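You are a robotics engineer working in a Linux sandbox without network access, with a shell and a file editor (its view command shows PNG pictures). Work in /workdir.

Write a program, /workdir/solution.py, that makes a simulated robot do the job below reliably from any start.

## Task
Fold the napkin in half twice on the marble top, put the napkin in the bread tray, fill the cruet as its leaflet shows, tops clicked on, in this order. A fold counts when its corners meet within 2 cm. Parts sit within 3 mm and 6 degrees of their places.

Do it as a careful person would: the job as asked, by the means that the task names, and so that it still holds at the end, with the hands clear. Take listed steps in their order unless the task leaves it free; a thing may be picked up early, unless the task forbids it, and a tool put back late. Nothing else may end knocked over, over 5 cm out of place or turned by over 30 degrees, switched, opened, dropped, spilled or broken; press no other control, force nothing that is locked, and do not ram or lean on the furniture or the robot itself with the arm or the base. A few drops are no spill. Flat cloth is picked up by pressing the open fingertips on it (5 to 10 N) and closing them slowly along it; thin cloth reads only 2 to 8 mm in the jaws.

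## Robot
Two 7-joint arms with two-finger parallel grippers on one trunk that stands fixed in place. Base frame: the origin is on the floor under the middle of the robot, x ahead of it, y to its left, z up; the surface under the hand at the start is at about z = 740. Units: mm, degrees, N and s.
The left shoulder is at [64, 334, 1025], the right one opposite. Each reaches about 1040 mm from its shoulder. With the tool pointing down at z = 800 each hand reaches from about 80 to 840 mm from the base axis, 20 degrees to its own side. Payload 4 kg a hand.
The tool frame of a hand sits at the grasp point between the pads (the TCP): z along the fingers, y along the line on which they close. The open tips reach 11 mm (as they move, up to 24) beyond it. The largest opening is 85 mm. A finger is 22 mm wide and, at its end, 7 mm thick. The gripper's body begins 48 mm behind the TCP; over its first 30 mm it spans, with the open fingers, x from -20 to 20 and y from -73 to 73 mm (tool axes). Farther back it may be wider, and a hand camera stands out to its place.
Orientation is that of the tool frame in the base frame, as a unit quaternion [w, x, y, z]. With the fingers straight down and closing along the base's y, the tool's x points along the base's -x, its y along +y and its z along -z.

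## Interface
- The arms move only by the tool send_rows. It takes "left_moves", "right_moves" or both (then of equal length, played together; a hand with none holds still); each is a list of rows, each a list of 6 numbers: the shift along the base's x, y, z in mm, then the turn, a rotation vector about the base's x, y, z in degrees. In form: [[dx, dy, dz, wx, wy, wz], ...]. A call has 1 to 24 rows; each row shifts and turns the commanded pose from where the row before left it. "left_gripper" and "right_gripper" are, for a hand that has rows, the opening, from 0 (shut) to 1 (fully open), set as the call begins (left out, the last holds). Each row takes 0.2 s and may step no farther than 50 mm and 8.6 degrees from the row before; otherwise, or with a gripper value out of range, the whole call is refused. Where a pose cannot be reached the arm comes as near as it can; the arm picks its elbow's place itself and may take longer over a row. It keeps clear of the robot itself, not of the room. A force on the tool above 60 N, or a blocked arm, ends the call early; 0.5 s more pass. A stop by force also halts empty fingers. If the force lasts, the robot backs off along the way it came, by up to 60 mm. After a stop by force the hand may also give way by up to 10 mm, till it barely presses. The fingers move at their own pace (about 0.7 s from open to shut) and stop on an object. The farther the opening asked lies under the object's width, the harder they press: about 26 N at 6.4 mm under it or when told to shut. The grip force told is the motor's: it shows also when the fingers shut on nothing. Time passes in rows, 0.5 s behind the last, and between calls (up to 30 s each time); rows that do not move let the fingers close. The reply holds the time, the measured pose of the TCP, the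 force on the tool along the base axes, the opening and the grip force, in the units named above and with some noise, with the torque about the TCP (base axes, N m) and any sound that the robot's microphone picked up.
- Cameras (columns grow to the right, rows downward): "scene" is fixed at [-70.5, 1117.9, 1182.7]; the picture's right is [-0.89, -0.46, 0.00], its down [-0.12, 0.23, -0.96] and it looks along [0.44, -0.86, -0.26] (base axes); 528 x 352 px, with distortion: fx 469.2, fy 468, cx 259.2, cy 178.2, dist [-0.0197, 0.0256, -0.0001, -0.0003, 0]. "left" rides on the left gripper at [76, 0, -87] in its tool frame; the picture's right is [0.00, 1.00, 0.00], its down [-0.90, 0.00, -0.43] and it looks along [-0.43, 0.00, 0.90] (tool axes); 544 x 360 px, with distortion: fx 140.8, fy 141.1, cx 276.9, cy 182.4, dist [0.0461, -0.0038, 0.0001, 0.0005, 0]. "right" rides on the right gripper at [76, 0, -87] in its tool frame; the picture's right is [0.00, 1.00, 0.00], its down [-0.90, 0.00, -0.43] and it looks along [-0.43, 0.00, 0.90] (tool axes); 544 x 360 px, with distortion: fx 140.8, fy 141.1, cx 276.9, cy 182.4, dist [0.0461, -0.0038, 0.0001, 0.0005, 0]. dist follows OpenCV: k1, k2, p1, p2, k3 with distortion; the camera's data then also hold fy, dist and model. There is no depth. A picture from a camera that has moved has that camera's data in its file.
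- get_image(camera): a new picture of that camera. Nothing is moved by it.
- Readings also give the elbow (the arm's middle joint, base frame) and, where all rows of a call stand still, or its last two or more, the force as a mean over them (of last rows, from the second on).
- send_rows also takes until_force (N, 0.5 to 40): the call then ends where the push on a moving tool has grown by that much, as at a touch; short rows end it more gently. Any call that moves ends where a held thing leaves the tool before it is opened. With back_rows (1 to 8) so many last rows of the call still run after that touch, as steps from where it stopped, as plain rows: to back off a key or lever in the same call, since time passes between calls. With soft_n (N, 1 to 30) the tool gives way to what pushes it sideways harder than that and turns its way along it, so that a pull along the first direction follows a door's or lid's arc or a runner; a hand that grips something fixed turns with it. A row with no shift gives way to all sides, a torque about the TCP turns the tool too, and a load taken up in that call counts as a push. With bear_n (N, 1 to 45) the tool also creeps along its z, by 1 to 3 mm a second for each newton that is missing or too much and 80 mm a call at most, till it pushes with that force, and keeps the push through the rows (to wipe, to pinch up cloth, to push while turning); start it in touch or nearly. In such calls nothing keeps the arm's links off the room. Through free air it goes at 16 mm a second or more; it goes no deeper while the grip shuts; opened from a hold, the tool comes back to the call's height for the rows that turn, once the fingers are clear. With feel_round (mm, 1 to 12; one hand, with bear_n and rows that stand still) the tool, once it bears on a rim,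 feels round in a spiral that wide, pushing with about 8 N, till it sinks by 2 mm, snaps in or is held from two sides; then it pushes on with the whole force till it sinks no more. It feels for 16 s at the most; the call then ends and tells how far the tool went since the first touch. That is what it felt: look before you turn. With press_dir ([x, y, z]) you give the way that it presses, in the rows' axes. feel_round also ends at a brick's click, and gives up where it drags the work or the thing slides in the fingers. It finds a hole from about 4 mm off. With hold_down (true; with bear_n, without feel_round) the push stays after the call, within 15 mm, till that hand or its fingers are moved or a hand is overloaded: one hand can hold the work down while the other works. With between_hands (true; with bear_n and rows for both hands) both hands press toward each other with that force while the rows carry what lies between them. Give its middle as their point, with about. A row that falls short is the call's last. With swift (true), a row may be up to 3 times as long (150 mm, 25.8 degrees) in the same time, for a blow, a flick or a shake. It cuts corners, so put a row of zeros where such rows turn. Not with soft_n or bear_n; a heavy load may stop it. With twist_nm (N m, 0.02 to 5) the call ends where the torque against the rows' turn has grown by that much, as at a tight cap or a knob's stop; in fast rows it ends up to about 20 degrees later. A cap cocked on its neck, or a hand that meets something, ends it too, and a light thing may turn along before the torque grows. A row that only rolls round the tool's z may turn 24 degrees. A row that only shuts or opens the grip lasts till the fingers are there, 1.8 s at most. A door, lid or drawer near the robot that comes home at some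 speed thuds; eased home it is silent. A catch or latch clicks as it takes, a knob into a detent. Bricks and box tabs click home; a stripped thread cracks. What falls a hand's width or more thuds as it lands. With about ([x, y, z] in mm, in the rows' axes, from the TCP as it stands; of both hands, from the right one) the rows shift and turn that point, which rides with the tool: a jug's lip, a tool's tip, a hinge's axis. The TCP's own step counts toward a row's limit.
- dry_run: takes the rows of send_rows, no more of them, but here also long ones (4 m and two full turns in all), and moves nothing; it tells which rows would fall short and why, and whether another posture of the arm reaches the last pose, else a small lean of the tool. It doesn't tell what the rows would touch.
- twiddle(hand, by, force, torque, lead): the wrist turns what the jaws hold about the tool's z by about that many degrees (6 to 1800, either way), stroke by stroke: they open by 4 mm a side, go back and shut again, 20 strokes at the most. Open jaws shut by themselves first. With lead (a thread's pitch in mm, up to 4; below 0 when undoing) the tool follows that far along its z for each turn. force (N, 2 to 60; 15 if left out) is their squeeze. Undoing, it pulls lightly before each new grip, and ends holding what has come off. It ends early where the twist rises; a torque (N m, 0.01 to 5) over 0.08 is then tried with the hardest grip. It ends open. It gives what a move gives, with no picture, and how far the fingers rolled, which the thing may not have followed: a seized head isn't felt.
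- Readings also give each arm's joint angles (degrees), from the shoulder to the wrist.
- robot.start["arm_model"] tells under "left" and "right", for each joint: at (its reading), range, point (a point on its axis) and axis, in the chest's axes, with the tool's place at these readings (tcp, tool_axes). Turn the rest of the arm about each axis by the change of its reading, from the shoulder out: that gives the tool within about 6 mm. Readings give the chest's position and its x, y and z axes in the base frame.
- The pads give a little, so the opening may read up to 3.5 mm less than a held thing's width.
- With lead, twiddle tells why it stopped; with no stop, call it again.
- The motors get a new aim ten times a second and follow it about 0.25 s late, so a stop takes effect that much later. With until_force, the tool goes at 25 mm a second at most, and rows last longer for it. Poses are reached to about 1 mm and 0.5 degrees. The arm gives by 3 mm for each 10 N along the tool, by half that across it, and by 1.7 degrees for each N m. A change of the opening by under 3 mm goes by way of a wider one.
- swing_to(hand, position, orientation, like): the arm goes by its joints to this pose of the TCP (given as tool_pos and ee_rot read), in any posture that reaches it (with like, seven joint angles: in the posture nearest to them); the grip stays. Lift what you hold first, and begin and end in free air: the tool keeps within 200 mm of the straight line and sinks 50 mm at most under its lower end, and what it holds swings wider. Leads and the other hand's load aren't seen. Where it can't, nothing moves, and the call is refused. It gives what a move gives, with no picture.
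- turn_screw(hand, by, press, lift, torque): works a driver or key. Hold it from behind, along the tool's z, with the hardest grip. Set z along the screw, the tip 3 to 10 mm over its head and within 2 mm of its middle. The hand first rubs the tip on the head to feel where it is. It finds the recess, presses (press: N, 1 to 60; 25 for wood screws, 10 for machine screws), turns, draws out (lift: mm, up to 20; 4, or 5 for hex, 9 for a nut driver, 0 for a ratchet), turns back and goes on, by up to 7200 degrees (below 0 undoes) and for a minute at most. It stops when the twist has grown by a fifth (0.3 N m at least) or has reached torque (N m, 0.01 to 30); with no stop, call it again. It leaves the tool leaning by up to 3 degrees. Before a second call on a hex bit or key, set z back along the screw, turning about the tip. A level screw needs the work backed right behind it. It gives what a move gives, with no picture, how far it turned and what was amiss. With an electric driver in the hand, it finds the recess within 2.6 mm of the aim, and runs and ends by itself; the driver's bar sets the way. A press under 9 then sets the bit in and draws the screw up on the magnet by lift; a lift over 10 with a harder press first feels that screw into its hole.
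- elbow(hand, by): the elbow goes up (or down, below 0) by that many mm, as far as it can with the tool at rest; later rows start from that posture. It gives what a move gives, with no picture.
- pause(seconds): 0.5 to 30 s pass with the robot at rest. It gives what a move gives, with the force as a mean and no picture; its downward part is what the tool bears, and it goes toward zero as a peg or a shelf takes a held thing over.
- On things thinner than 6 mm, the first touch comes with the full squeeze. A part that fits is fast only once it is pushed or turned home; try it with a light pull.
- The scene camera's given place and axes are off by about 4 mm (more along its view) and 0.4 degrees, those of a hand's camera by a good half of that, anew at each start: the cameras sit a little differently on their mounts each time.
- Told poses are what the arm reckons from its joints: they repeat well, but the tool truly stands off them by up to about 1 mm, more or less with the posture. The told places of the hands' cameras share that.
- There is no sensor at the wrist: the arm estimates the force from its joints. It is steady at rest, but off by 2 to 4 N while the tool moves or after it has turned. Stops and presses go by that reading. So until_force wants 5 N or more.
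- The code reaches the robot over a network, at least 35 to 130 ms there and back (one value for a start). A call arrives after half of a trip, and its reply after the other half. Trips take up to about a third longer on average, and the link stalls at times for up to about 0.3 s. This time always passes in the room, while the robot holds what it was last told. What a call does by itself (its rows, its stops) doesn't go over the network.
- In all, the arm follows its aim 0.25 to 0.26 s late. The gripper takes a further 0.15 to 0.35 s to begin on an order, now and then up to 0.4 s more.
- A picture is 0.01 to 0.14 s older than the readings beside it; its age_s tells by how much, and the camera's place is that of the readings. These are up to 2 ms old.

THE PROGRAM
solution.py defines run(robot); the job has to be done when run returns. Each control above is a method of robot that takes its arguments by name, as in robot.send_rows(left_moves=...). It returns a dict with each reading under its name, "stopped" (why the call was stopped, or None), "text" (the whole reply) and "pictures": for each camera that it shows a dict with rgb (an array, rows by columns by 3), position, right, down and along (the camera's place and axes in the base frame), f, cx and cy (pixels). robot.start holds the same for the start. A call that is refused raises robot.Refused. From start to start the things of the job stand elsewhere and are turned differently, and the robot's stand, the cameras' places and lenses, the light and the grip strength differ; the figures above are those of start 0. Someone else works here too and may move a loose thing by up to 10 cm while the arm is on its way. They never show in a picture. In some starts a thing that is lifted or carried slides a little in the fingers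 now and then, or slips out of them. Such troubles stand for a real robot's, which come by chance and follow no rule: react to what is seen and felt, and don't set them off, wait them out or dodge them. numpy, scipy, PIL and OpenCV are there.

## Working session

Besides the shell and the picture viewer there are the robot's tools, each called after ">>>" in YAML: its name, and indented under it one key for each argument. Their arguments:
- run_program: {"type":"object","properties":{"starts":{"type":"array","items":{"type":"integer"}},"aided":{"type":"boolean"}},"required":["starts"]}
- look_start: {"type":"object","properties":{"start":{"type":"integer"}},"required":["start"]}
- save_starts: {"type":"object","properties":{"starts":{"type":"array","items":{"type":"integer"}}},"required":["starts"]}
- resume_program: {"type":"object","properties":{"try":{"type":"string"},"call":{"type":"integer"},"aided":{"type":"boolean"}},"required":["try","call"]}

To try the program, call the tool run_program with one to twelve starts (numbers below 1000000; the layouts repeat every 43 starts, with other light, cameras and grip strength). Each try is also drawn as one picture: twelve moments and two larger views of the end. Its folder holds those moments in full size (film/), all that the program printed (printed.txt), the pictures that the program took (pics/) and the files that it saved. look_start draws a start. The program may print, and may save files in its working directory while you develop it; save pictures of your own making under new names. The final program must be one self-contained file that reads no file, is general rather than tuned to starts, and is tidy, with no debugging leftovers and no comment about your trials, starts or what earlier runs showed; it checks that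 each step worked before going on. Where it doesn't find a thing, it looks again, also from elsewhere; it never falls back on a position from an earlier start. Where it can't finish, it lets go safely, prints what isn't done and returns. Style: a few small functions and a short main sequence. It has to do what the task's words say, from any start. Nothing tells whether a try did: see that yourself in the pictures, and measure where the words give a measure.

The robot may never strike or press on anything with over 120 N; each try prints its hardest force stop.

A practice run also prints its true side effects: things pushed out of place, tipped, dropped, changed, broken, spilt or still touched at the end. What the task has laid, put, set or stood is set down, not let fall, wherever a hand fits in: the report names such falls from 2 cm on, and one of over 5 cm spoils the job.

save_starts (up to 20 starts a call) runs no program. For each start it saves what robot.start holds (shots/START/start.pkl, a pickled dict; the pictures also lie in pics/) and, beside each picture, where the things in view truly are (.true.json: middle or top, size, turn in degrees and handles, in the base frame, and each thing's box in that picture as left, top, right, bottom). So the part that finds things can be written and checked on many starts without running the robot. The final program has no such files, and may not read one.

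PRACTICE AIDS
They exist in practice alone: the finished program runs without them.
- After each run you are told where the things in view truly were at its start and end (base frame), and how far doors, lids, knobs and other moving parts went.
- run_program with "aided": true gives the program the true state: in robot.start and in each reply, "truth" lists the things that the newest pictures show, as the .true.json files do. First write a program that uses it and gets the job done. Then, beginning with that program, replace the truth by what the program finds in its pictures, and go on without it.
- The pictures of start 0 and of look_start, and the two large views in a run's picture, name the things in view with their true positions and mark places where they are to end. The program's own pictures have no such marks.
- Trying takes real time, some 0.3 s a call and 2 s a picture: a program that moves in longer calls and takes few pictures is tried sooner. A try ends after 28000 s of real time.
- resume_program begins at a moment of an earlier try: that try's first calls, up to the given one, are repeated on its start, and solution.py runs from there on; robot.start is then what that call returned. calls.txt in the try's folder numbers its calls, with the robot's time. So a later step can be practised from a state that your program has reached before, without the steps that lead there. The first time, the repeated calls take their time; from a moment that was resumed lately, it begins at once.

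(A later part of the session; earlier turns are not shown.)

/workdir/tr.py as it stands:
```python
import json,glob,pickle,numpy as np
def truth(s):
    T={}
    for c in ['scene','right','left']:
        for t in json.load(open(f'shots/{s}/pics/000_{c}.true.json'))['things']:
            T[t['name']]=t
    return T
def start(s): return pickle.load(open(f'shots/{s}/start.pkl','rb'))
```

```bash
cd /workdir && cat dev/job.py
```

```text
# ---------------------------------------------------------------- the scene

@lru_cache
def hand_points(gap):
    return np.vstack([box_points(box, 12 if box[2][0] > -150 else 30) for box in hand_boxes(gap)])


class Scene:
    """Where things were last seen; a part is known by the middle of its foot."""

    def __init__(self, rig):
        views = [rig.picture(hand) for hand in BOTH]
        self.front, self.wall = find_marble(views[0])
        self.wells = find_wells(views[1:], (self.front + 320, self.wall + 200), (120, 130))
        self.napkin, self.napkin_turn = outline(find_cloth(views))
        self.loose, self.seated = {}, {}

    def open_ground(self, spot):
        """The nearest place where the right hand can turn any way."""
        return np.array([np.clip(spot[0], self.front + 165, 580), max(spot[1], self.wall + 135), TRAVEL])

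    def in_stand(self, points):
        """How far points lie outside the stand's outline."""
        sides = (self.wells[[2, 1], :2] - self.wells[0, :2]) / 66
        return abs((points[..., :2] - self.wells[:, :2].mean(0)) @ sides.T).max(-1) - STAND_SIDE / 2

    def room(self, pose, gap, spared=None):
        """The least distance from the right hand at this pose to what it must not touch, or to the end of its reach."""
        points = pose[:3] + orientation(pose).apply(hand_points(gap))
        x, y, z = points.T
        sill = np.max([y - self.wall - 50, x - self.front - 60, 997 - z, z - 1050], axis=0)
        leaflet = 0.8 * (self.front + LEAFLET_FOOT - x) + 0.58 * (z - TABLE)
        stand = np.maximum(self.in_stand(points), z - STAND_TOP) + 9
        gaps = [y - self.wall - 3, sill, leaflet, stand, [spare_reach("right", pose)]]
        for part, foot in [*self.loose.items(), *self.seated.items()]:
            if part not in (spared or ()):
                radius = np.where(z > foot[2] + 85, 12, part.width / 2)
                gaps.append(np.maximum(distance(points, foot) - radius, z - foot[2] - part.height))
        return min(np.min(gap) for gap in gaps)


def travel(rig, scene, goal, **options):
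    """Take the right hand over everything to a pose, by way of open ground if the straight way is tight."""
    stops = [np.r_[rig.aim["right"][:2], max(TRAVEL, rig.aim["right"][2]), rig.aim["right"][3:]], np.array(goal, float)]
    if any(scene.room(pose, 60) < 3 for pose in np.linspace(*stops, 25)[1:-1]):
        stops[1:1] = [np.r_[scene.open_ground(pose), pose[3:]] for pose in stops]
    for pose in stops:
        if not np.allclose(pose, rig.aim["right"], atol=1.5) and rig.go("right", pose, **options):
            return False
    return True


def survey(rig, scene, aside=0):
    """Look over the right of the marble for the stand and for the parts that aren't in it."""
    views = []
    for x, y in ((60, 120), (200, 120), (340, 120), (340, 290), (200, 290), (60, 290)):
        pose = within_reach("right", (scene.front + x - aside, scene.wall + y + aside, 900, -180, 0))
        rig.go("right", pose) if views else travel(rig, scene, pose, gap=85)
        views.append(rig.picture("right"))
    wells = find_wells(views, (scene.front + 280, scene.wall + 230), (170, 200))
    if wells is not None and distance(wells, scene.wells).max() > 3:
        scene.seated = {part: foot + (wells - scene.wells)[part.well] for part, foot in scene.seated.items()}
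        scene.wells = wells
    scene.loose = {}
    for part in [*scene.seated, *(part for part in VESSELS + TOPS if part not in scene.seated)]:
        if part not in scene.seated:
            points, scores = match(views, part, np.array([scene.front + 240, scene.wall + 290, TABLE]), (230, 270), 1.5)
            for foot in scene.loose.values():
                scores[distance(points, foot) < 30] = 0
            spot, score = best_cell(points, scores * (scene.in_stand(points) > 8))
            if score < SURE:
                continue
            scene.loose[part] = np.r_[spot, TABLE]
        blot_out(views, part, {**scene.loose, **scene.seated}[part])


def calibrate_right(rig, scene):
    """Sight the stand's wells from several sides, to learn how the right camera sits on its mount."""
    if scene.wells is None:
        rig.go("right", (scene.front + 200, scene.wall + 220, 980, -180, 0))
        scene.wells = find_wells([rig.picture("right")], (scene.front + 280, scene.wall + 230), (130, 160))
    if scene.wells is None:
        raise GiveUp("the cruet stand is not in sight")
    x, y, _ = scene.wells.mean(0)
    x, y, views = min(x, 700), max(y, scene.wall + 135), []
    for pose in ((x, y, 890, -90, 0), (x, y, 890, -270, 0), (x - 90, y, 890, -180, 0), (x, y, 930, -180, 0)):
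        rig.go("right", within_reach("right", pose))
        views.append(rig.picture("right"))
    sightings = [np.array([np.full(3, np.nan) if spot is None else spot + WELL.height * UP
                           for spot in (pinpoint(view, WELL, well, 16) for well in scene.wells)]) for view in views]
    rig.camera_error["right"] = calibrate(views, sightings)
    wells = find_wells([corrected(view, rig.camera_error["right"]) for view in views], scene.wells.mean(0), 110)
    scene.wells = scene.wells if wells is None else wells


# ---------------------------------------------------------------- handling the cruet's parts

OPENING, CLEAR = 16, 860
SEARCH = [1.5 * heading(angle) for angle in range(0, 360, 60)] + [2.8 * heading(angle) for angle in range(0, 360, 30)]


def grip_pose(part, foot, yaw, lean):
    """The pose in which the hand holds a part that stands upright on this foot point."""
    tilt = np.radians(lean)
    pad = foot + UP * (part.grip + 8 * np.cos(tilt) + 11 * abs(np.sin(tilt)))
    return np.r_[pad - orientation((0, 0, 0, yaw, lean)).apply(UP * (tip_length(part.width) - 8)), yaw, lean]


def above(scene, pose):
    """The pose high over this one, drawn back for the camera to see past the hand, or to miss the window sill."""
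    back = 2.2 * pose[4] if pose[4] > 0 or pose[0] < scene.front + 160 else 0
    return np.r_[pose[:2] + back * heading(pose[3]), TRAVEL, pose[3:]]


def best_yaw(scene, part, foot, lean, spared):
    """The room round the hand, and the yaw that gives it, for holding a part at this foot point."""
    middle, gap, choices = bearing(foot - SHOULDER["right"]) - 180, part.width + OPENING, []
    for yaw in range(int(middle) - 135, -44, 5):
        pose = grip_pose(part, foot, yaw, lean)
        way = [pose, *np.linspace(np.r_[pose[:2], CLEAR, yaw, lean], above(scene, pose), 3)]
        room = min(scene.room(step, gap, spared) for step in way)
        choices.append((min(room, 20) - abs(yaw + 150) / 80, room, yaw))
    return max(choices)[1:]


def plan(scene, part, goal, spared):
    """The least lean, and the yaws at both ends, with which a part can be taken to its goal."""
    choices = []
    for lean in (0, -8, 8, -15, 15, -22, 22, -28, 28):
        (room, yaw), (goal_room, goal_yaw) = (best_yaw(scene, part, foot, lean, spared)
                                              for foot in (scene.loose[part], goal))
        choices.append((min(room, goal_room), lean, yaw, goal_yaw))
        if choices[-1][0] > 4:
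            break
    return max(choices)[1:]


def descend(rig, pose):
    """Bring the right hand over a pose and down to it. False if it touches anything."""
    return not (rig.go("right", np.r_[pose[:2], max(pose[2], min(rig.aim["right"][2], CLEAR))], step=25)
                or rig.level(["right"], pose[2], step=5, until_force=12))


def withdraw(rig, scene):
    """Lift the right hand out from among the parts."""
    top = above(scene, rig.aim["right"])
    return not (rig.level(["right"], max(CLEAR, rig.aim["right"][2]), step=20) or rig.go("right", top, step=25))


def holds(rig, part):
    return abs(rig.gap("right") - part.width) < 5


def pick(rig, scene, part, foot, yaw, lean):
    """Close in on a part, looking twice, and lift it. Returns its foot point in the tool frame, or None."""
    travel(rig, scene, above(scene, grip_pose(part, foot, yaw, lean)), gap=part.width + OPENING)
    for rise in (part.height - part.grip + 12, 0):
        foot = pinpoint(rig.picture("right"), part, foot)
        if foot is None or not descend(rig, grip_pose(part, foot + rise * UP, yaw, lean)):
            return None
    held = rig.rotation("right").inv().apply(foot - rig.position("right")) * [1, 0, 1]
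    rig.shift(["right"], rows=4, gap=0)
    return held if holds(rig, part) and withdraw(rig, scene) and holds(rig, part) else None


def carry(rig, scene, part, foot, yaw, lean):
    """Take a held part high over a foot point. False if it doesn't get there."""
    return travel(rig, scene, above(scene, grip_pose(part, foot, yaw, lean))) and holds(rig, part)


def offset(rig, point, spot):
    """From a spot to a point that rides with the right tool."""
    return rig.position("right") + rig.rotation("right").apply(point) - spot


def lower(rig, point, spot, force):
    """Lower a point that rides with the tool straight onto a spot, till it pushes. False if it is stopped far above."""
    if not descend(rig, np.r_[spot + 28 * UP - orientation(rig.aim["right"]).apply(point)]):
        return False
    rig.shift(["right"], np.clip(-offset(rig, point, spot)[:2], -6, 6), rows=2)
    rig.shift(["right"], rise=-32 - 0.6 * force, step=2.3, until_force=force)
    return True


def let_go(rig, scene, part):
    rig.shift(["right"], rows=3, gap=part.width + OPENING)
    if rig.aim["right"][2] < TRAVEL - 5:
        withdraw(rig, scene)


def set_down(rig, scene, part, held, foot, yaw, lean):
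    """Stand a held part on the marble."""
    carry(rig, scene, part, foot, yaw, lean)
    if holds(rig, part):
        lower(rig, held, foot, 9)
    let_go(rig, scene, part)


def sight(rig, scene, part):
    """The foot point where a held part belongs in the stand, as seen now, or None."""
    spot = pinpoint(rig.picture("right"), WELL if part in VESSELS else VESSELS[part.well], scene.wells[part.well])
    return None if spot is None else spot + part.seat * UP


def insert(rig, part, held, foot):
    """Set a held part on its seat, feeling round for the way in. True if it has gone in."""
    snaps = rig.snaps
    if not lower(rig, held, foot, 6):
        return False
    centre = rig.aim["right"][:2].copy()
    for aside in SEARCH:
        if offset(rig, held, foot)[2] < 9:
            break
        rig.shift(["right"], rise=4)
        rig.go("right", centre + aside)
        rig.shift(["right"], rise=-22, step=2.3, until_force=6)
    if part in TOPS or offset(rig, held, foot)[2] > 4:
        rig.shift(["right"], rows=2, feel_round=4, bear_n=22 if part in TOPS else 10, press_dir=[0, 0, -1])
    return rig.snaps > snaps or offset(rig, held, foot)[2] < (4 if part in TOPS else 9)


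def press(rig, part, foot):
    """Press a top home with the shut fingertips. True if it is down."""
    tips, top = tip_length(0) * UP, foot + UP * (part.height + 11 * abs(np.sin(np.radians(rig.aim["right"][4]))))
    rig.shift(["right"], rows=3, gap=0)
    down = lower(rig, tips, top, 30) and abs(offset(rig, tips, top)[2]) < 4
    rig.shift(["right"], rise=20, rows=2)
    return down


def fit(rig, scene, part):
    """One try at putting a vessel in its well, or a top on its vessel. If it fails, the part is put back."""
    origin, seat, snaps = scene.loose[part], scene.wells[part.well] + part.seat * UP, rig.snaps
    lean, yaw, seat_yaw = plan(scene, part, seat, (part, VESSELS[part.well]))
    held = pick(rig, scene, part, origin, yaw, lean)
    foot = sight(rig, scene, part) if held is not None and carry(rig, scene, part, seat, seat_yaw, lean) else None
    if foot is not None and insert(rig, part, held, foot):
        let_go(rig, scene, part)
        if part in VESSELS or rig.snaps > snaps or press(rig, part, foot):
            scene.seated[part] = foot
            del scene.loose[part]
            return True
        held = pick(rig, scene, part, foot + 4 * UP, seat_yaw, lean)
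    if held is None:
        let_go(rig, scene, part)
    else:
        set_down(rig, scene, part, held, origin, yaw, lean)
    return False


def fill_cruet(rig, scene):
    survey(rig, scene)
    for part in VESSELS + TOPS:
        for attempt in range(6):
            if part in scene.loose and fit(rig, scene, part):
                break
            survey(rig, scene, 12 * attempt)
        else:
            raise GiveUp("the " + part.name + " is not in its place")
    travel(rig, scene, HOME["right"])


def park(rig, scene, part):
    """Stand a part on free ground, away from the napkin."""
    points = grid((scene.front + 230, scene.wall + 220), (170, 130), TABLE, 10)
    free = np.min([scene.in_stand(points) + 20, scene.napkin[:, 1].min() - points[..., 1],
                   *(distance(points, foot) for foot in scene.loose.values())], axis=0)
    goal = np.r_[best_cell(points, np.minimum(free, 100) - distance(points, scene.loose[part]) / 20)[0], TABLE]
    lean, yaw, goal_yaw = plan(scene, part, goal, [part])
    held = pick(rig, scene, part, scene.loose[part], yaw, lean)
    if held is None:
        let_go(rig, scene, part)
    else:
        set_down(rig, scene, part, held, goal, goal_yaw, lean)


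# ---------------------------------------------------------------- the napkin

# A fold pinches an edge with these hands, each that far in from its side, and carries it to the opposite edge.
Fold = namedtuple("Fold", "turn hands gap inset press short aside release sweep_gap sweep_height")
FOLDS = (Fold(0, {"left": 58, "right": 58}, 38, 14, 739.1, 26, 0, 771, 20, 747),
         Fold(-90, {"left": 70}, 42, 17, 737.1, 38, 1, 775, 22, 751))
INWARD = {"left": -1, "right": 1}


def overview(rig, scene, hand):
    """Look down on the whole napkin."""
    for _ in range(3):
        middle = scene.napkin.mean(0)
        rig.go(hand, within_reach(hand, (middle[0], middle[1] - 60, 980, -90, 0)), gap=85)
        view = rig.picture(hand)
        scene.napkin, scene.napkin_turn = outline(find_cloth([view]), scene.napkin_turn)
        if distance(scene.napkin.mean(0), middle) < 25:
            break
    return view


def calibrate_left(rig, scene):
    """Compare the napkin's corners as both cameras see them, to learn how the left one sits."""
    known, view = scene.napkin, overview(rig, scene, "left")
    if distance(known, scene.napkin).max() < 20:
        rig.camera_error["left"] = calibrate([view], [np.c_[scene.napkin, [TABLE + 2] * 4]], known)
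        scene.napkin = known


def needed_pull(scene):
    """How far the napkin must be drawn in during the first fold, for both arms to reach its far right corner."""
    ahead, left = heading(scene.napkin_turn), heading(scene.napkin_turn + 90)
    for pull in range(0, 120, 10):
        spot = scene.napkin[3] - (55 + pull) * ahead + 55 * left
        if min(spare_reach("right", np.r_[spot + 16 * ahead, 800, 0, 0]),
               spare_reach("left", np.r_[spot - 70 * ahead, 800, 0, 0])) > 5:
            break
    return pull


def hinders(scene, foot):
    """Whether a vessel stands where the napkin or a hand will be during the folds."""
    ahead, left = (heading(scene.napkin_turn + side) @ (foot[:2] - scene.napkin[2]) for side in (0, 90))
    pull = needed_pull(scene)
    return ahead > -max(70, pull + 20) and left > -26 or ahead > 90 - pull and left > -85


def clear_napkin(rig, scene):
    """Move away the vessels that stand on the napkin or where the hands will be."""
    for attempt in range(6):
        in_way = [part for part in VESSELS if part in scene.loose and hinders(scene, scene.loose[part])]
        if not in_way:
            return
        park(rig, scene, in_way[0])
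        survey(rig, scene, 10 * attempt)
        travel(rig, scene, HOME["right"])
        overview(rig, scene, "right")
    raise GiveUp("the napkin is not clear")


def hover(rig, scene, poses_for):
    """Bring hands over the napkin till they are where its corners, as seen from there, want them."""
    for _ in range(3):
        poses = poses_for(scene.napkin)
        rig.move({hand: within_reach(hand, pose) for hand, pose in poses.items()})
        before, cloth = scene.napkin, find_cloth([rig.picture(hand) for hand in poses])
        scene.napkin = np.array([corner(cloth, scene.napkin_turn + quarter) for quarter in range(0, 360, 90)])
        if distance(before, scene.napkin).min() < 12:
            break
    return poses_for(scene.napkin)


def pinch(rig, poses, gap, press, steps, still=0):
    """Press the open fingertips on the cloth, shut them along it and lift a little. True if each hand has it."""
    rig.move({hand: np.r_[pose[:2], 870, pose[3:]] for hand, pose in poses.items()}, gap=gap)
    rig.level(poses, 768 + tip_length(gap))
    if rig.level(poses, 747 + tip_length(gap), step=5, until_force=12):
        return False
    for opening in np.linspace(gap, 0, steps + 1):
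        rig.move({hand: np.r_[pose[:2] + still * (gap - opening) / 2 * heading(pose[3] + 90), press + tip_length(opening)]
                  for hand, pose in poses.items()}, rows=3 if opening in (gap, 0) or steps > 3 else 2, gap=opening)
    rig.shift(poses, rows=2)
    apart = 6 * (len(poses) - 1)
    rig.move({hand: rig.aim[hand][:3] + np.r_[apart * INWARD[hand] * heading(pose[3]), 20]
              for hand, pose in poses.items()}, rows=3)
    return all(rig.gap(hand) > 0.9 for hand in poses)


def fold(rig, scene, way, pull=0):
    """Fold the napkin in half."""
    turn = scene.napkin_turn + way.turn
    along, left = heading(turn), heading(turn + 90)
    insets = dict(way.hands)

    def pinches(corners):
        near = dict(zip(BOTH, np.roll(corners, -way.turn // 90, axis=0)[1:3]))
        return {hand: np.r_[near[hand] + way.inset * along + INWARD[hand] * inset * left, TRAVEL, turn - 90, 0]
                for hand, inset in insets.items()}

    for attempt in range(4):
        if pinch(rig, hover(rig, scene, pinches), way.gap, way.press, 3, len(insets) == 1):
            break
        if rig.state["stopped"] and "right" in insets:
            insets["right"] += 22
        rig.shift(insets, rows=3, gap=way.gap)
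        rig.level(insets, TRAVEL)
    else:
        raise GiveUp("the napkin can't be pinched")
    rig.shift(insets, rise=110, step=15)
    if pull:
        rig.shift(insets, -pull * along, step=12)
    cloth = find_cloth([rig.picture(hand) for hand in insets])
    cloth = cloth[(cloth - rig.aim["left"][:2]) @ along > 90]
    far = {"left": corner(cloth, turn), "right": corner(cloth, turn - 90)}
    goals = {hand: far[hand] + (INWARD[hand] * inset + way.aside) * left - way.short * along
             for hand, inset in insets.items()}
    if len(goals) == 2:
        spread = ((goals["left"] - goals["right"]) @ left - distance(*(rig.aim[hand] for hand in BOTH))) / 2
        goals = {hand: goal + INWARD[hand] * spread * left for hand, goal in goals.items()}
    lay_down(rig, goals, way.release)
    sweep(rig, insets, 42 * along, way.sweep_gap, way.sweep_height)
    rig.level(insets, 900)


def lay_down(rig, goals, z):
    share = np.arange(1, 17)[:, None] / 16
    forward, down = np.sin(share * np.pi / 2), (1 - np.cos(share * np.pi)) / 2
    rig.follow({hand: rig.aim[hand] + forward * np.r_[goal - rig.aim[hand][:2], 0, 0, 0]
                + down * np.r_[0, 0, z - rig.aim[hand][2], 0, 0] for hand, goal in goals.items()})


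def sweep(rig, hands, way, gap, height):
    """Let go, and stroke the cloth's edge flat with the fingertips."""
    rig.shift(hands, rows=3, gap=gap)
    rig.level(hands, height + tip_length(gap), rows=2)
    rig.shift(hands, way, rows=8)
    rig.shift(hands, rise=30, rows=3)


def find_tray(rig, scene):
    """Look for the tray, and again from straight above it."""
    spot, reach = (scene.front + 260, 290), (200, 130)
    for attempt in range(4):
        rig.go("left", within_reach("left", (spot[0], spot[1] - 70, 1000, -90, 0)), gap=85)
        found, score, turn = find_square([rig.picture("left")], spot, reach, TRAY_TOP, TRAY_SIDE, ORANGE)
        if score > SURE and distance(found, spot) < 25:
            return found, turn
        spot = found if score > SURE else (scene.front + 160 + 100 * attempt, 290)
    raise GiveUp("the bread tray is not in sight")


def tray_gap(scene, middle, turn):
    """The least distance of the tray from the napkin's left edge."""
    rim = middle + TRAY_SIDE / 2 * np.array([heading(turn + side) + share * heading(turn + side + 90)
                                             for side in range(0, 360, 90) for share in np.linspace(-1, 1, 21)])
    beside = rim[abs((rim - scene.napkin.mean(0)) @ heading(scene.napkin_turn)) < 160]
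    return np.min((beside - scene.napkin[0]) @ heading(scene.napkin_turn + 90), initial=100)


def tug(rig, scene):
    """Draw the napkin a little to the right, by the far end of its right edge."""
    ahead, left = heading(scene.napkin_turn), heading(scene.napkin_turn + 90)
    pose = within_reach("right", np.r_[scene.napkin[3] - 45 * ahead + 14 * left, TRAVEL, scene.napkin_turn - 180, 0])
    rig.go("right", pose)
    if pinch(rig, {"right": pose}, 38, 739.1, 3):
        rig.shift(["right"], -20 * left, step=3)
    rig.shift(["right"], rows=3, gap=20)
    rig.level(["right"], TRAVEL)
    rig.go("right", HOME["right"])


def make_room(rig, scene):
    """Slide the tray a little aside if no finger fits between it and the napkin; if that clings, tug it free."""
    for attempt in range(3):
        middle, turn = find_tray(rig, scene)
        gap = tray_gap(scene, middle, turn)
        print('gap', gap, tc('bread tray'), T['tray']['yaw'], own().ravel())
        if gap > (12 if attempt else 30):
            return
        way = scene.napkin_turn + 90 + (turn - scene.napkin_turn + 45) % 90 - 45
        slide = 0 if attempt else min((35 - gap) / (heading(way) @ heading(scene.napkin_turn + 90)), 35)
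        rig.go("left", np.r_[middle + 45 * heading(way), 860, way - 180, 0], gap=50)
        if not rig.level(["left"], 757 + tip_length(50), step=10, until_force=15):
            rig.shift(["left"], (TRAY_WALL - 45 + slide) * heading(way), step=4)
            if attempt:
                tug(rig, scene)
            rig.shift(["left"], -10 * heading(way), rise=10)
        rig.level(["left"], TRAVEL)
        overview(rig, scene, "left")
    raise GiveUp("the napkin is caught on the tray")


TRAY_WALL = 83
GRIP = (11, 46, 1, 3, 64)
PATH = ((-150, 860), (-100, 830), (62, 800), (82, 773))


def put_in_tray(rig, scene):
    """Draw the napkin by its closed corner over the rim, along a diagonal of the tray."""
    middle, turn = find_tray(rig, scene)
    inset, gap, still, steps, end = GRIP

    def pinches(corners):
        return {"left": np.r_[corners[1] - inset * heading(scene.napkin_turn + 135), TRAVEL, scene.napkin_turn - 45 - 90 * still, 0]}

    for attempt in range(4):
        if pinch(rig, hover(rig, scene, pinches), gap, 736, steps, still):
            break
        rig.shift(["left"], rows=3, gap=gap)
        rig.level(["left"], TRAVEL)
    else:
        raise GiveUp("the folded napkin can't be pinched")
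    rig.shift(["left"], rise=80, step=15)
    diagonal = (turn + 45) % 90 + 90 * (middle[0] < scene.napkin[:, 0].mean() + 30 and middle[0] < 620)
    diagonal += 90 * (diagonal < 20) - 90 * (diagonal > 165)
    lean = 0
    for along, z in PATH:
        pose = np.r_[middle + (along + (end - 82) * (along > 0)) * heading(diagonal), z, diagonal - 180 - 90 * still, lean]
        while spare_reach("left", pose) < 5 and pose[4] < 25:
            pose[4] = lean = lean + 2
        rig.go("left", pose, step=12)
    rig.shift(["left"], rows=3, gap=30)
    rig.shift(["left"], rise=60, rows=3)
    scene.napkin = middle + (scene.napkin - scene.napkin.mean(0))


# ---------------------------------------------------------------- the job

def run(robot):
    rig = Rig(robot)
    try:
        for hand in BOTH:
            rig.swing_home(hand)
        scene = Scene(rig)
        calibrate_right(rig, scene)
        survey(rig, scene)
        travel(rig, scene, HOME["right"])
        overview(rig, scene, "right")
        clear_napkin(rig, scene)
        rig.go("right", HOME["right"])
        calibrate_left(rig, scene)
        make_room(rig, scene)
        clear_napkin(rig, scene)
        rig.go("left", (rig.aim["left"][0], scene.napkin[1, 1]))
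        for way, pull in zip(FOLDS, (needed_pull(scene), 0)):
            fold(rig, scene, way, pull)
            rig.go("right", HOME["right"])
            overview(rig, scene, "left")
        put_in_tray(rig, scene)
        overview(rig, scene, "left")
        rig.go("left", HOME["left"])
        fill_cruet(rig, scene)
    except GiveUp as reason:
        print("Not done:", reason)
```

```bash
cd /workdir && cat dev/see.py; cat dev/dbg.py; cat dev/x3.py
```

```text
# ---------------------------------------------------------------- pictures

def corrected(view, error):
    """The view with its camera shifted and turned by this error, given in the tool's axes."""
    shift, turn = view["tool"][1].apply(np.reshape(error, (2, 3)))
    return dict(view, position=view["position"] + shift,
                axes=Rotation.from_rotvec(turn, degrees=True).apply(view["axes"]))


def project(view, points):
    """Where these points lie in the picture, in pixels."""
    x, y, z = np.moveaxis((points - view["position"]) @ view["axes"].T, -1, 0)
    x, y = x / np.maximum(z, 1), y / np.maximum(z, 1)
    k1, k2, p1, p2, k3 = view["dist"]
    r = np.minimum(x * x + y * y, 6)
    gain = 1 + r * (k1 + r * (k2 + r * k3))
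    return np.stack([view["cx"] + view["f"] * (x * gain + 2 * p1 * x * y + p2 * (r + 2 * x * x)),
                     view["cy"] + view["fy"] * (y * gain + 2 * p2 * x * y + p1 * (r + 2 * y * y))], -1)


def hand_boxes(gap):
    """The hand as boxes in the tool frame, by their spans along x, y and z; the first five can hide things."""
    half, tip = gap / 2, tip_length(gap)
    boxes = [((-11, 11), (side * half, side * (half + 9)), (tip - 42, tip)) for side in (-1, 1)]
    boxes += [((-19, 19), (side * half, side * (half / 1.5 + 45)), (-90, tip - 40)) for side in (-1, 1)]
    return boxes + [((-20, 20), (-45, 45), (-90, -48)), ((-38, 38), (-38, 38), (-140, -85)),
                    ((-58, -36), (-25, 25), (-125, -80)), ((38, 98), (-16, 16), (-140, -80)),
                    ((-45, 75), (-45, 45), (-175, -140)), ((-45, 45), (-45, 45), (-360, -175))]


def box_points(box, step):
    sides = [np.linspace(a, b, int(abs(b - a) / step) + 2) for a, b in box]
    return np.stack(np.meshgrid(*sides), -1).reshape(-1, 3)


def prepare(view):
    """Add a mask of what the hand leaves free, and tones: log brightness, redness and blueness, white being zero."""
    free = np.pad(np.ones(np.array(view["rgb"].shape[:2]) - 4, "f4"), 2)
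    position, rotation = view["tool"]
    for box in hand_boxes(view["gap"])[:5]:
        outline = project(view, position + rotation.apply(box_points(box, 30)))
        cv2.fillConvexPoly(free, cv2.convexHull(outline.astype("i4")), 0)
    log = np.log(view["rgb"].astype("f4") + 6)
    tone = np.dstack([log.mean(-1), log[..., 0] - log[..., 1], log[..., 2] - log[..., 1]])
    white = (tone[..., 0] >= np.percentile(tone[..., 0], 60)) & (np.abs(tone[..., 1:]).max(-1) < 0.35)
    return dict(view, tone=tone - np.median(tone[white], axis=0), free=cv2.erode(free, np.ones((3, 3))))


def grid(centre, reach, z, step):
    """A level grid of points, indexed [x, y]."""
    sides = [c + step * np.arange(-int(r / step), int(r / step) + 1) for c, r in zip(centre, np.broadcast_to(reach, 2))]
    return np.stack(np.meshgrid(*sides, [z], indexing="ij"), -1)[:, :, 0]


def overlay(views, points, feature, *arguments):
    """A feature of the tones on a level grid, averaged over the views; near views count most."""
    layers, weights = [], []
    for view in views:
        pixels = project(view, points).astype("f4")
        layers.append(feature(cv2.remap(view["tone"], pixels, None, cv2.INTER_CUBIC), *arguments))
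        far = np.linalg.norm(points - view["position"], axis=-1) / 260
        weights.append(cv2.remap(view["free"], pixels, None, cv2.INTER_NEAREST) / (1 + far ** 6))
    return sum(layer * weight for layer, weight in zip(layers, weights)) / (sum(weights) + 1e-3)


def slope(layer, step):
    along_x, along_y = np.gradient(cv2.GaussianBlur(layer, (0, 0), 0.5 / step), step, axis=(0, 1))
    return along_x + 1j * along_y


def edges(tone, step):
    """The direction across each edge as a doubled angle; faint edges count less."""
    slopes = slope(tone * np.float32([1, 0.6, 0.6]), step)
    return (slopes ** 2).sum(-1) / ((abs(slopes) ** 2).sum(-1) + 0.06 ** 2)


def brightening(tone, step):
    """The direction in which the red channel gets brighter."""
    slopes = slope(tone @ np.float32([1, 2 / 3, -1 / 3]), step)
    return slopes / np.hypot(abs(slopes), 0.06)


def shine(tone, step):
    """How far the brightest spot nearby stands out, from 0 to 1."""
    near = (int(24 / step),) * 2
    return np.clip(2 * (cv2.dilate(tone[..., 0], np.ones(near)) - cv2.blur(tone[..., 0], near)), 0, 1)


def likeness(tone, hue):
    """How well the tones match a hue, from 0 to 1."""
    colour = tone[..., 1] + 1j * tone[..., 2]
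    vivid = np.clip(abs(colour) / 0.12 - 0.8, 0, 1)
    if hue is GREY:
        return 1 - vivid
    return vivid * np.exp(-(np.angle(colour * np.exp(-1j * np.radians(hue)), deg=True) / 18) ** 4)


def correlate(layer, kernel):
    """The mean agreement of a layer with a kernel laid on each of its cells."""
    kernel = kernel / abs(kernel).sum()
    return sum(cv2.filter2D(part(layer).astype("f4"), -1, part(kernel).astype("f4"), borderType=cv2.BORDER_CONSTANT)
               for part in (np.real, np.imag))


def cells(reach, step):
    """The cells of a kernel, as complex numbers."""
    return grid((0, 0), reach, 0, step) @ [1, 1j, 0]


def ring(at, radius, blur, winding):
    return np.exp(-((abs(at) - radius) / blur) ** 2 + 1j * winding * np.angle(at))


def best_cell(points, scores):
    return points[np.unravel_index(np.argmax(scores), scores.shape)][:2], float(scores.max())


def calibrate(views, sightings, known=None):
    """A camera's error: the one with which landmarks sighted in these views agree, or lie at their known places."""
    def misses(error):
        spots = []
        for view, points in zip(views, sightings):
            true = corrected(view, error)
            rays = (points - view["position"]) @ view["axes"].T @ true["axes"]
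            spots.append(true["position"][:2] + rays[:, :2] * (points[:, 2:] - true["position"][2]) / rays[:, 2:])
        spots = np.ma.masked_invalid(spots)
        apart = (spots - spots.mean(0)) / 0.3 if known is None else spots - known
        return np.r_[apart.filled(0).ravel(), error / [2.5, 2.5, 4, 0.25, 0.25, 0.25]]
    return least_squares(misses, np.zeros(6), loss="soft_l1", f_scale=2).x


# ---------------------------------------------------------------- finding things

RED, BROWN, ORANGE, YELLOW, GREEN, GREY = -8, -35, -50, -77, -107, None
WALL_TO_EDGE, LEAFLET_FOOT = 957, 460
STAND_SIDE, STAND_TOP, WELL_FLOOR, TRAY_SIDE, TRAY_TOP = 132, 762, 746, 198, 775

# Height and radius are those of the ring that shows a part from above. Grip is the height of the fingertips on it,
# seat that of its foot over the floor of its well.
Part = namedtuple("Part", "name hue well width height radius grip seat")
VESSELS = [Part("cheese pot", YELLOW, 0, 40, 54, 14, 20, 0), Part("chilli pot", RED, 1, 40, 54, 14, 20, 0),
           Part("salt shaker", GREY, 2, 40, 70, 14, 30, 0), Part("oil bottle", GREEN, 3, 40, 102, 5.2, 40, 0)]
TOPS = [Part("cheese pot lid", YELLOW, 0, 41, 13, 20, 1.5, 46), Part("chilli pot lid", RED, 1, 41, 13, 20, 1.5, 46),
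        Part("shaker top", GREY, 2, 41, 15.3, 19, 1.5, 62), Part("bottle cap", GREEN, 3, 24, 16, 11.7, 1.5, 90)]
WELL = Part("well", BROWN, None, 42, 14.7, 21, None, 0)
WELLS = np.array([-33 - 33j, -33 + 33j, 33 - 33j, 33 + 33j])  # about the stand's middle, as on the leaflet
SURE = 0.22


def find_marble(view):
    """The x of the marble's front edge, and the y of the wall, reckoned from its left edge, where the wood begins."""
    points = grid((350, 150), (250, 250), TABLE, 2.5)
    brightness = overlay([view], points, lambda tone: tone[..., 0])
    front = points[2 + np.argmax(np.median(brightness[4:] - brightness[:-4], axis=1)), 0, 0]
    points = grid((front + 280, 400), (260, 140), TABLE, 2.5)
    warmth = overlay([view], points, lambda tone: tone[..., 1] - tone[..., 2])
    return front, points[0, 2 + np.argmax(np.median(warmth[:, 4:] - warmth[:, :-4], axis=0)), 1] - WALL_TO_EDGE


def find_square(views, centre, reach, z, side, hue, wells=()):
    """The middle, score and turn (under 90 degrees) of a coloured square with round wells."""
    points = grid(centre, np.add(reach, side * 0.7), z, 2)
    lines, colour, found = overlay(views, points, edges, 2), overlay(views, points, likeness, hue), []
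    for turn in range(0, 90, 2):
        spin = complex(*heading(turn))
        at = cells(side * 0.75, 2) / spin
        out = np.maximum(abs(at.real), abs(at.imag)) - side / 2
        outline, face = np.exp(-(out / 2.5) ** 2) * np.sign(abs(at.real) - abs(at.imag)) + 0j, out < 0
        for well in wells:
            outline += ring(at - well, WELL.radius, 2.5, 2)
            face &= abs(at - well) > WELL.radius
        scores = np.maximum(correlate(lines, outline * spin ** 2), 0) * correlate(colour, 1.0 * face)
        found.append((*best_cell(points, scores), turn))
    return max(found, key=lambda square: square[1])


def find_wells(views, centre, reach):
    """The middles of the stand's wells at their floors, told apart by their colours, or None."""
    middle, score, turn = find_square(views, centre, reach, STAND_TOP, STAND_SIDE, BROWN, WELLS)
    ways = [WELLS * complex(*heading(turn + quarter)) + complex(*middle) for quarter in range(0, 360, 90)]
    ways = [np.c_[wells.real, wells.imag, [WELL_FLOOR] * 4] for wells in ways]

    def agreement(wells):
        return sum(overlay(views, grid(well, 8, WELL_FLOOR, 2), likeness, vessel.hue).mean()
                   for vessel, well in zip(VESSELS, wells))
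    return max(ways, key=agreement) if score > SURE / 2 else None


def match(views, part, foot, reach, step):
    """A grid round a foot point, and how well the part's top shows over each of its cells."""
    points = grid(foot, np.add(reach, 30), foot[2] + part.height, step)
    at, blur = cells(28, step), 0.8 + step / 2
    kernel = ring(at, part.radius, blur, 2)
    if part in TOPS and len(views) == 1:  # on the camera's side the outline is that of the foot
        to_camera = views[0]["position"] - foot
        aside, sunk = complex(*to_camera[:2]), part.height / to_camera[2]
        below = ring(at - aside * sunk, part.width / 2 * (1 - sunk), blur, 2)
        kernel = kernel + below * ((at * aside.conjugate()).real > 0)
    scores = correlate(overlay(views, points, edges, step), kernel)
    if part in VESSELS:  # from the shade inside the mouth it gets brighter on the lip, and darker beyond
        kernel = ring(at, part.radius, blur, 1) - 0.6 * (part.radius > 10) * ring(at, part.radius + 3.4, blur, 1)
        scores = 0.35 * scores + 0.65 * correlate(overlay(views, points, brightening, step), kernel)
    if part is not WELL:
        colour = correlate(overlay(views, points, likeness, part.hue), 1.0 * (abs(at) < max(part.radius, 9)))
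        scores *= np.clip(1.5 * colour, 0, 1)
    if part in TOPS and part.hue is GREY:
        scores *= overlay(views, points, shine, step)
    inner = (slice(int(30 / step), -int(30 / step)),) * 2
    return points[inner], scores[inner]


def blot_out(views, part, foot):
    """Take a part that is known out of the views, so that it isn't taken for another."""
    rim = np.c_[heading(np.arange(0, 360, 30)).T * (part.width / 2 - 2), np.zeros(12)] + foot
    for view in views:
        outline = project(view, np.r_[rim, rim + part.height * UP])
        cv2.fillConvexPoly(view["free"], cv2.convexHull(outline.astype("i4")), 0)


def pinpoint(view, part, foot, reach=8):
    """The exact foot point of a part that stands about here, or None."""
    points, scores = match([view], part, foot, reach, 0.4)
    weights = np.maximum(scores - 0.93 * scores.max(), 0)
    return np.r_[np.average(points[..., :2], (0, 1), weights), foot[2]] if scores.max() > SURE else None


def find_cloth(views, z=TABLE + 2):
    """The level cells that the napkin covers."""
    points = grid((580, 110), (380, 420), z, 1.5)
    blue = overlay(views, points, lambda tone: tone[..., 2] - tone[..., 1]) > 0.42
    count, labels, sizes, _ = cv2.connectedComponentsWithStats(cv2.morphologyEx(
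        blue.astype("u1"), cv2.MORPH_OPEN, np.ones((3, 3))))
    if count < 2 or sizes[1:, cv2.CC_STAT_AREA].max() < 1000:
        raise GiveUp("the napkin is not in sight")
    return points[labels == 1 + np.argmax(sizes[1:, cv2.CC_STAT_AREA])][:, :2]


def corner(cloth, angle):
    """Where the edges that face this way and a quarter turn further meet."""
    sides = np.array([heading(angle), heading(angle + 90)])
    near = distance(cloth, cloth[np.argmax(cloth @ sides.sum(0))]) < 45
    return (cloth[near] @ sides.T).max(0) @ sides


def outline(cloth, angle=0):
    """The napkin's corners (far left, near left, near right, far right) and its turn, which is near this angle."""
    turn = cv2.minAreaRect(cloth.astype("f4"))[2]
    turn = angle + (turn - angle + 45) % 90 - 45
    corners = np.array([corner(cloth, turn + quarter) for quarter in range(0, 360, 90)])
    ahead, left = [1, -1, -1, 1] @ corners, [1, 1, -1, -1] @ corners
    return corners, bearing(ahead + [left[1], -left[0]])

# ---- dev hooks
import pickle,time,functools,os,builtins
_log=open('log.txt','w')
def print(*a,**k): builtins.print(*a,**k,file=_log,flush=True)
np.set_printoptions(precision=1,suppress=True,linewidth=200)
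T={}; _n=[0]; RG=[None]
_call,_pic,_init=Rig.call,Rig.picture,Rig.__init__
def note(r):
    for t in r.get('truth') or []: T[t['name']]=t
def call(s,c,**k):
    r=_call(s,c,**k); note(r)
    if r['stopped'] and 'as was asked' not in r['stopped'] and 'it sank' not in r['stopped']: print('  #STOP',r['clock'],r['stopped'][8:130],r['right_tool_pos'])
    for l in r['text'].split('\n'):
        if not l.startswith(('left','right','clock','chest','truth','stop','hardest','head pan')): print('  #TXT',r['clock'],l[:200])
    return r
def pic(s,h):
    v=_pic(s,h); _n[0]+=1
    pickle.dump(({k:x for k,x in v.items() if k not in('tone','free')},dict(T),h,s.state['clock']),open(f'p{_n[0]:03d}.pkl','wb'))
    return v
class _R:
    def __init__(s,r): s.r=r; s.start=r.start; s.Refused=r.Refused
    def __getattr__(s,n): return getattr(s.r,n)
    def get_image(s,**k): r=s.r.get_image(**k); note(r); return r
def init(s,robot): _init(s,_R(robot)); note(robot.start); RG[0]=s
Rig.call,Rig.picture,Rig.__init__=call,pic,init
def after(name):
    def deco(f):
        g=globals()[name]
        def w(*a,**k):
            r=g(*a,**k)
            try: f(r,*a,**k)
            except Exception as e: print('  #dbg',name,repr(e))
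            return r
        globals()[name]=w
    return deco
def now(): return '%3d p%02d'%(RG[0].state['clock'],_n[0])
def tc(n): return np.array(T[n]['centre']) if n in T else np.full(3,np.nan)
def own(): return np.array(T['napkin']['own_corners'])
def naperr(turn,pairs):
    if 'napkin' not in T: return ''
    c=own(); M=np.array([np.r_[heading(turn),0],np.r_[heading(turn+90),0],UP])
    return [np.round(M@(c[i]-c[j])).astype(int).tolist() for i,j in pairs],'max',int(max(np.linalg.norm(c[i]-c[j]) for i,j in (pairs if len(pairs)==2 else [(i,j) for i in range(4) for j in range(i)]))),T['napkin']['top_z'],T['napkin']['lies_open']
P4=((1,2),(0,2),(3,2))
@after('calibrate')
def _(r,views,sightings,known=None): print(now(),'cal',np.round(r,2).tolist(),'nan',int(np.isnan(sightings).sum()/3))
@after('survey')
def _(r,rig,scene,aside=0): print(now(),'survey',[('%.1f'%distance(scene.loose[p],tc(p.name)) if p in scene.loose else p.name) for p in VESSELS+TOPS if p not in scene.seated],'stand %.1f'%distance(scene.wells.mean(0),tc('cruet stand')))
@after('overview')
def _(r,rig,scene,hand): print(now(),'overview',hand,'sides',distance(scene.napkin,np.roll(scene.napkin,-1,0)),'turn %.1f'%scene.napkin_turn)
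@after('pinch')
def _(r,rig,poses,*a): print(now(),'pinch',r,[rig.gap(h) for h in poses])
@after('fold')
def _(r,rig,scene,way,pull=0): print(now(),'FOLD pull',pull,*naperr(scene.napkin_turn,((0,3),(1,2)) if way.turn==0 else P4))
@after('put_in_tray')
def _(r,rig,scene): print(now(),'TRAY',rig.aim['left'][3:],*naperr(rig.aim['left'][3]+45+90*GRIP[2],P4),'off',tc('napkin')[:2]-tc('bread tray')[:2])
@after('find_tray')
def _(r,rig,scene): print(now(),'tray',r[0]-tc('bread tray')[:2],(r[1]-T['tray']['yaw']+45)%90-45 if T else '')
@after('plan')
def _(r,scene,part,goal,spared): print(now(),'plan',part.name,r,'room %.0f %.0f'%(best_yaw(scene,part,scene.loose[part],r[0],spared)[0],best_yaw(scene,part,goal,r[0],spared)[0]))
@after('pinpoint')
def _(r,view,part,foot,reach=8):
    if reach<10: print('     pin',part.name,'%.2f'%match([view],part,foot,reach,.4)[1].max(),None if r is None else (r[:2]-foot[:2],(r-tc(part.name))[:2] if part.name in T else ''))
@after('pick')
def _(r,rig,scene,part,*a): PART[0]=part; print(now(),'pick',r,rig.gap('right'),*inhand(rig,part))
PART=[None]
def inhand(rig,part):
    if part.name not in T: return ''
    t=T[part.name]; return 'true',rig.rotation('right').inv().apply(tc(part.name)-t['size'][2]/2*UP-rig.position('right')),t['tilt']
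@after('sight')
def _(r,rig,scene,part): print(now(),'sight',*inhand(rig,part))
@after('lower')
def _(r,rig,point,spot,force): print(now(),'lower',r,force,offset(rig,point,spot),rig.state['right_contact_force'],*inhand(rig,PART[0]))
@after('insert')
def _(r,rig,part,held,foot): print(now(),'insert',r,offset(rig,held,foot),*inhand(rig,part))
@after('press')
def _(r,rig,part,foot): t=T[part.name]; print(now(),'PRESS',r,t['foot_top_z'],t['tilt'])
@after('let_go')
def _(r,rig,scene,part):
    if part.name in T: t=T[part.name]; print(now(),'LEFT',part.name,t['centre'],t['foot_top_z'],t['tilt'])
@after('fit')
def _(r,rig,scene,part): print(now(),'FIT',part.name,r)
START=int(os.getcwd().split('start')[-1].split('_')[0])
_tr=open('trace.txt','w'); _call2=Rig.call; _k=[0]
def call2(s,c,**k):
    r=_call2(s,c,**k)
    h='right' if 'right_moves' in k or k.get('hand')=='right' else 'left'
    builtins.print('%.1f'%r['clock'],c[:5],h[0],len(k.get(h+'_moves',[])),{a:b for a,b in k.items() if not a.endswith(('moves','hand','like','position','orientation'))},np.array(r[h+'_tool_pos']),s.aim.get(h,np.zeros(5))[3:],'F',np.array(r[h+'_contact_force']),'E',np.array(r[h+'_elbow']).astype(int),'J',np.array(r[h+'_joint angles']).astype(int),'g',r[h+'_finger_gap'],(r['stopped'] or '')[:110],file=_tr,flush=True)
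    return r
Rig.call=call2
if START//43%2: FOLDS=(FOLDS[0],FOLDS[1]._replace(gap=36,inset=14,short=33))
def run(robot):
    rig = Rig(robot)
    try:
        for hand in BOTH:
            rig.swing_home(hand)
        scene = Scene(rig)
        calibrate_right(rig, scene)
        travel(rig, scene, HOME["right"])
        overview(rig, scene, "right")
        rig.go("right", HOME["right"])
        calibrate_left(rig, scene)
        make_room(rig, scene)
        rig.go("left", (rig.aim["left"][0], scene.napkin[1, 1]))
        for way, pull in zip(FOLDS, (needed_pull(scene), 0)):
            fold(rig, scene, way, pull)
            rig.go("right", HOME["right"])
            overview(rig, scene, "left")
        put_in_tray(rig, scene)
        overview(rig, scene, "left")
    except GiveUp as reason:
        print("Not done:", reason)
```

```bash
cd /workdir && ls runs | wc -l; ls runs/033_start131; grep -rhi -E "someone|slid|slip" runs/*/*.txt runs/*/*.json 2>/dev/null | cut -c1-220 | sort | uniq -c | sort -rn | head -20; cat lg.sh; cat th.py; cat tg.py
```

```text
132
calls.txt
film
film.png
log.txt
p001.pkl
p002.pkl
p003.pkl
p004.pkl
p005.pkl
p006.pkl
p007.pkl
p008.pkl
p009.pkl
p010.pkl
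p011.pkl
p012.pkl
p013.pkl
p014.pkl
p015.pkl
p016.pkl
p017.pkl
p018.pkl
p019.pkl
p020.pkl
p021.pkl
p022.pkl
p023.pkl
p024.pkl
p025.pkl
p026.pkl
p027.pkl
pics
printed.txt
solution.py
trace.txt
for d in $(python3 -c "from ds import *; print(*runs('$1_*'))"); do echo == $d; cat $d/log.txt | tr '\n' ' ' | sed 's/ \([ 0-9]\{3\} p[0-9]\)/\n\1/g; s/pushed/\npushed/; s/push /\npush /; s/  #/\n  #/g; s/Not done/\nNot done/' | grep -E "$2" | cut -c1-${3:-200}; done
import sys
from ds import *
use('see')
ims=[]
for R in runs(sys.argv[1]+'_*'):
    L=pics(R); k=[int(l.split()[1][1:]) for l in open(R+'/log.txt') if ' TRAY ' in l]
    if not k: continue
    v,T,h,c=L[min(k[-1]+int(sys.argv[2]),len(L))-1]
    P=grid(T['bread tray']['centre'][:2],145,750,1.0)[::-1,::-1]
    im=show(cv2.remap(v['rgb'],project(v,P).astype('f4'),None,cv2.INTER_CUBIC)); cv2.putText(im,R.split('start')[1]+' %.0f'%T['napkin']['top_z'],(5,20),0,.6,(255,0,0),2); ims.append(im)
tile(ims,6 if len(ims)>10 else 5)
import sys
from ds import *
L=pics(sys.argv[1]); ims=[]
for k in map(int,sys.argv[2:]):
    v,T,h,c=L[k-1]; im=show(v['rgb']).copy(); cv2.putText(im,f'{k} {h} {c:.0f}',(5,20),0,.6,(255,0,0),2); ims.append(im)
    print(k,h,c,v['tool'][0],v['gap'],T.get('napkin',{}).get('own_corners'),T.get('bread tray',{}).get('centre'))
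tile(ims,3)
```

```bash
cd /workdir && ls runs | tr '\n' ' '; ls runs/*_start7 -d; cat tf.py
```

```text
004_start0 005_start4 006_start4 008_start133 008_start4 008_start47 008_start90 009_start133 009_start4 009_start47 009_start90 010_start133 010_start176 010_start219 010_start262 010_start305 010_start4 010_start47 010_start90 011_start133 011_start176 011_start219 011_start4 011_start47 011_start90 012_start133 012_start176 012_start219 012_start4 012_start47 012_start90 013_start133 014_start133 015_start133 016_start133 016_start176 016_start219 016_start262 016_start305 016_start4 016_start47 016_start90 017_start133 017_start176 017_start219 017_start262 017_start305 017_start4 017_start47 017_start90 018_start133 018_start176 018_start219 018_start4 018_start47 018_start90 019_start4 020_start4 020_start90 021_start0 021_start1 021_start10 021_start15 021_start16 021_start19 021_start23 021_start25 021_start37 021_start38 021_start5 021_start8 022_start10 023_start23 023_start38 023_start4 024_start0 024_start1 024_start12 024_start13 024_start14 024_start17 024_start2 024_start3 024_start38 024_start6 024_start7 024_start9 025_start10 025_start11 025_start12 025_start15 025_start19 025_start2 025_start21 025_start25 025_start5 025_start7 025_start8 025_start9 026_start10 026_start19 026_start7 026_start8 027_start11 027_start16 027_start25 027_start7 028_start11 028_start39 029_start11 030_start11 031_start11 032_start103 032_start110 032_start118 032_start48 032_start55 032_start60 032_start67 032_start75 032_start91 032_start98 033_start131 033_start141 033_start153 033_start164 033_start168 033_start174 033_start179 033_start184 033_start196 033_start207 runs/024_start7
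runs/025_start7
runs/026_start7
runs/027_start7
from tr import *; from ds import *
def sq(c,yaw,side):
    t=np.linspace(-1,1,41); P=np.vstack([np.c_[t,t*0+1],np.c_[t,t*0-1],np.c_[t*0+1,t],np.c_[t*0-1,t]])*side/2
    return c[:2]+P@np.array([heading(yaw),heading(yaw+90)])
ims=[]
for s in range(43):
    T=truth(s)
    try: c=np.array(T['napkin']['own_corners'])[:,:2]
    except KeyError: print(s,'no napkin'); continue
    ah=(c[3]-c[0]+c[2]-c[1]); turn=bearing(ah); M=np.array([heading(turn),heading(turn+90)]); mid=c.mean(0)
    im=np.full((330,400,3),255,np.uint8); f=lambda P:np.int32(np.c_[200-(np.array(P)[...,1]-mid[1])*.42,165-(np.array(P)[...,0]-mid[0])*.42])
    cv2.fillPoly(im,[f(c)],(120,140,255))
    out=''
    if 'bread tray' in T:
        tr=sq(np.array(T['bread tray']['centre']),T['tray']['yaw'] if 'tray' in T else T['bread tray']['yaw'],198); L=(tr-mid)@M.T
        for p in f(tr): cv2.circle(im,tuple(map(int,p)),1,(200,120,0),-1)
        g=lambda a,b:(L[(L[:,0]>a)&(L[:,0]<b),1].min()-148) if ((L[:,0]>a)&(L[:,0]<b)).any() else 999
        out+='tray gap near %4d far %4d pinch %4d'%(g(-150,0),g(0,150),g(50,100))
    R=[]
    if 'cruet stand' in T:
        st=sq(np.array(T['cruet stand']['centre']),T['cruet stand']['yaw'],132); R.append(('stand',st))
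    for n in NAMES:
        if n in T: R.append((n,np.array(T[n]['centre'])[:2]+heading(np.arange(0,360,20)).T*(12 if 'cap' in n else 20)))
    gs=[]
    for n,P in R:
        for p in f(P): cv2.circle(im,tuple(map(int,p)),1,(0,0,0) if n in NAMES[4:] else (200,0,0),-1)
        L=(P-mid)@M.T; m=(L[:,0]>-10)&(L[:,0]<160)
        if m.any(): gs.append((int(-L[m,1].max()-148),n))
    cv2.putText(im,str(s),(5,20),0,.7,(0,0,0),2)
    ims.append(im[40:300,20:390] if 0 else im)
    print(s,'turn %5.1f'%turn,mid.astype(int),'front',int(T['marble top']['top'][0]-350) if 'top' in T['marble top'] else '',out,'right',sorted(gs)[:2], 'z',np.array(T['napkin']['own_corners'])[:,2].astype(int))
tile([cv2.resize(i,None,fx=.62,fy=.62,interpolation=cv2.INTER_AREA) for i in ims],7)
```

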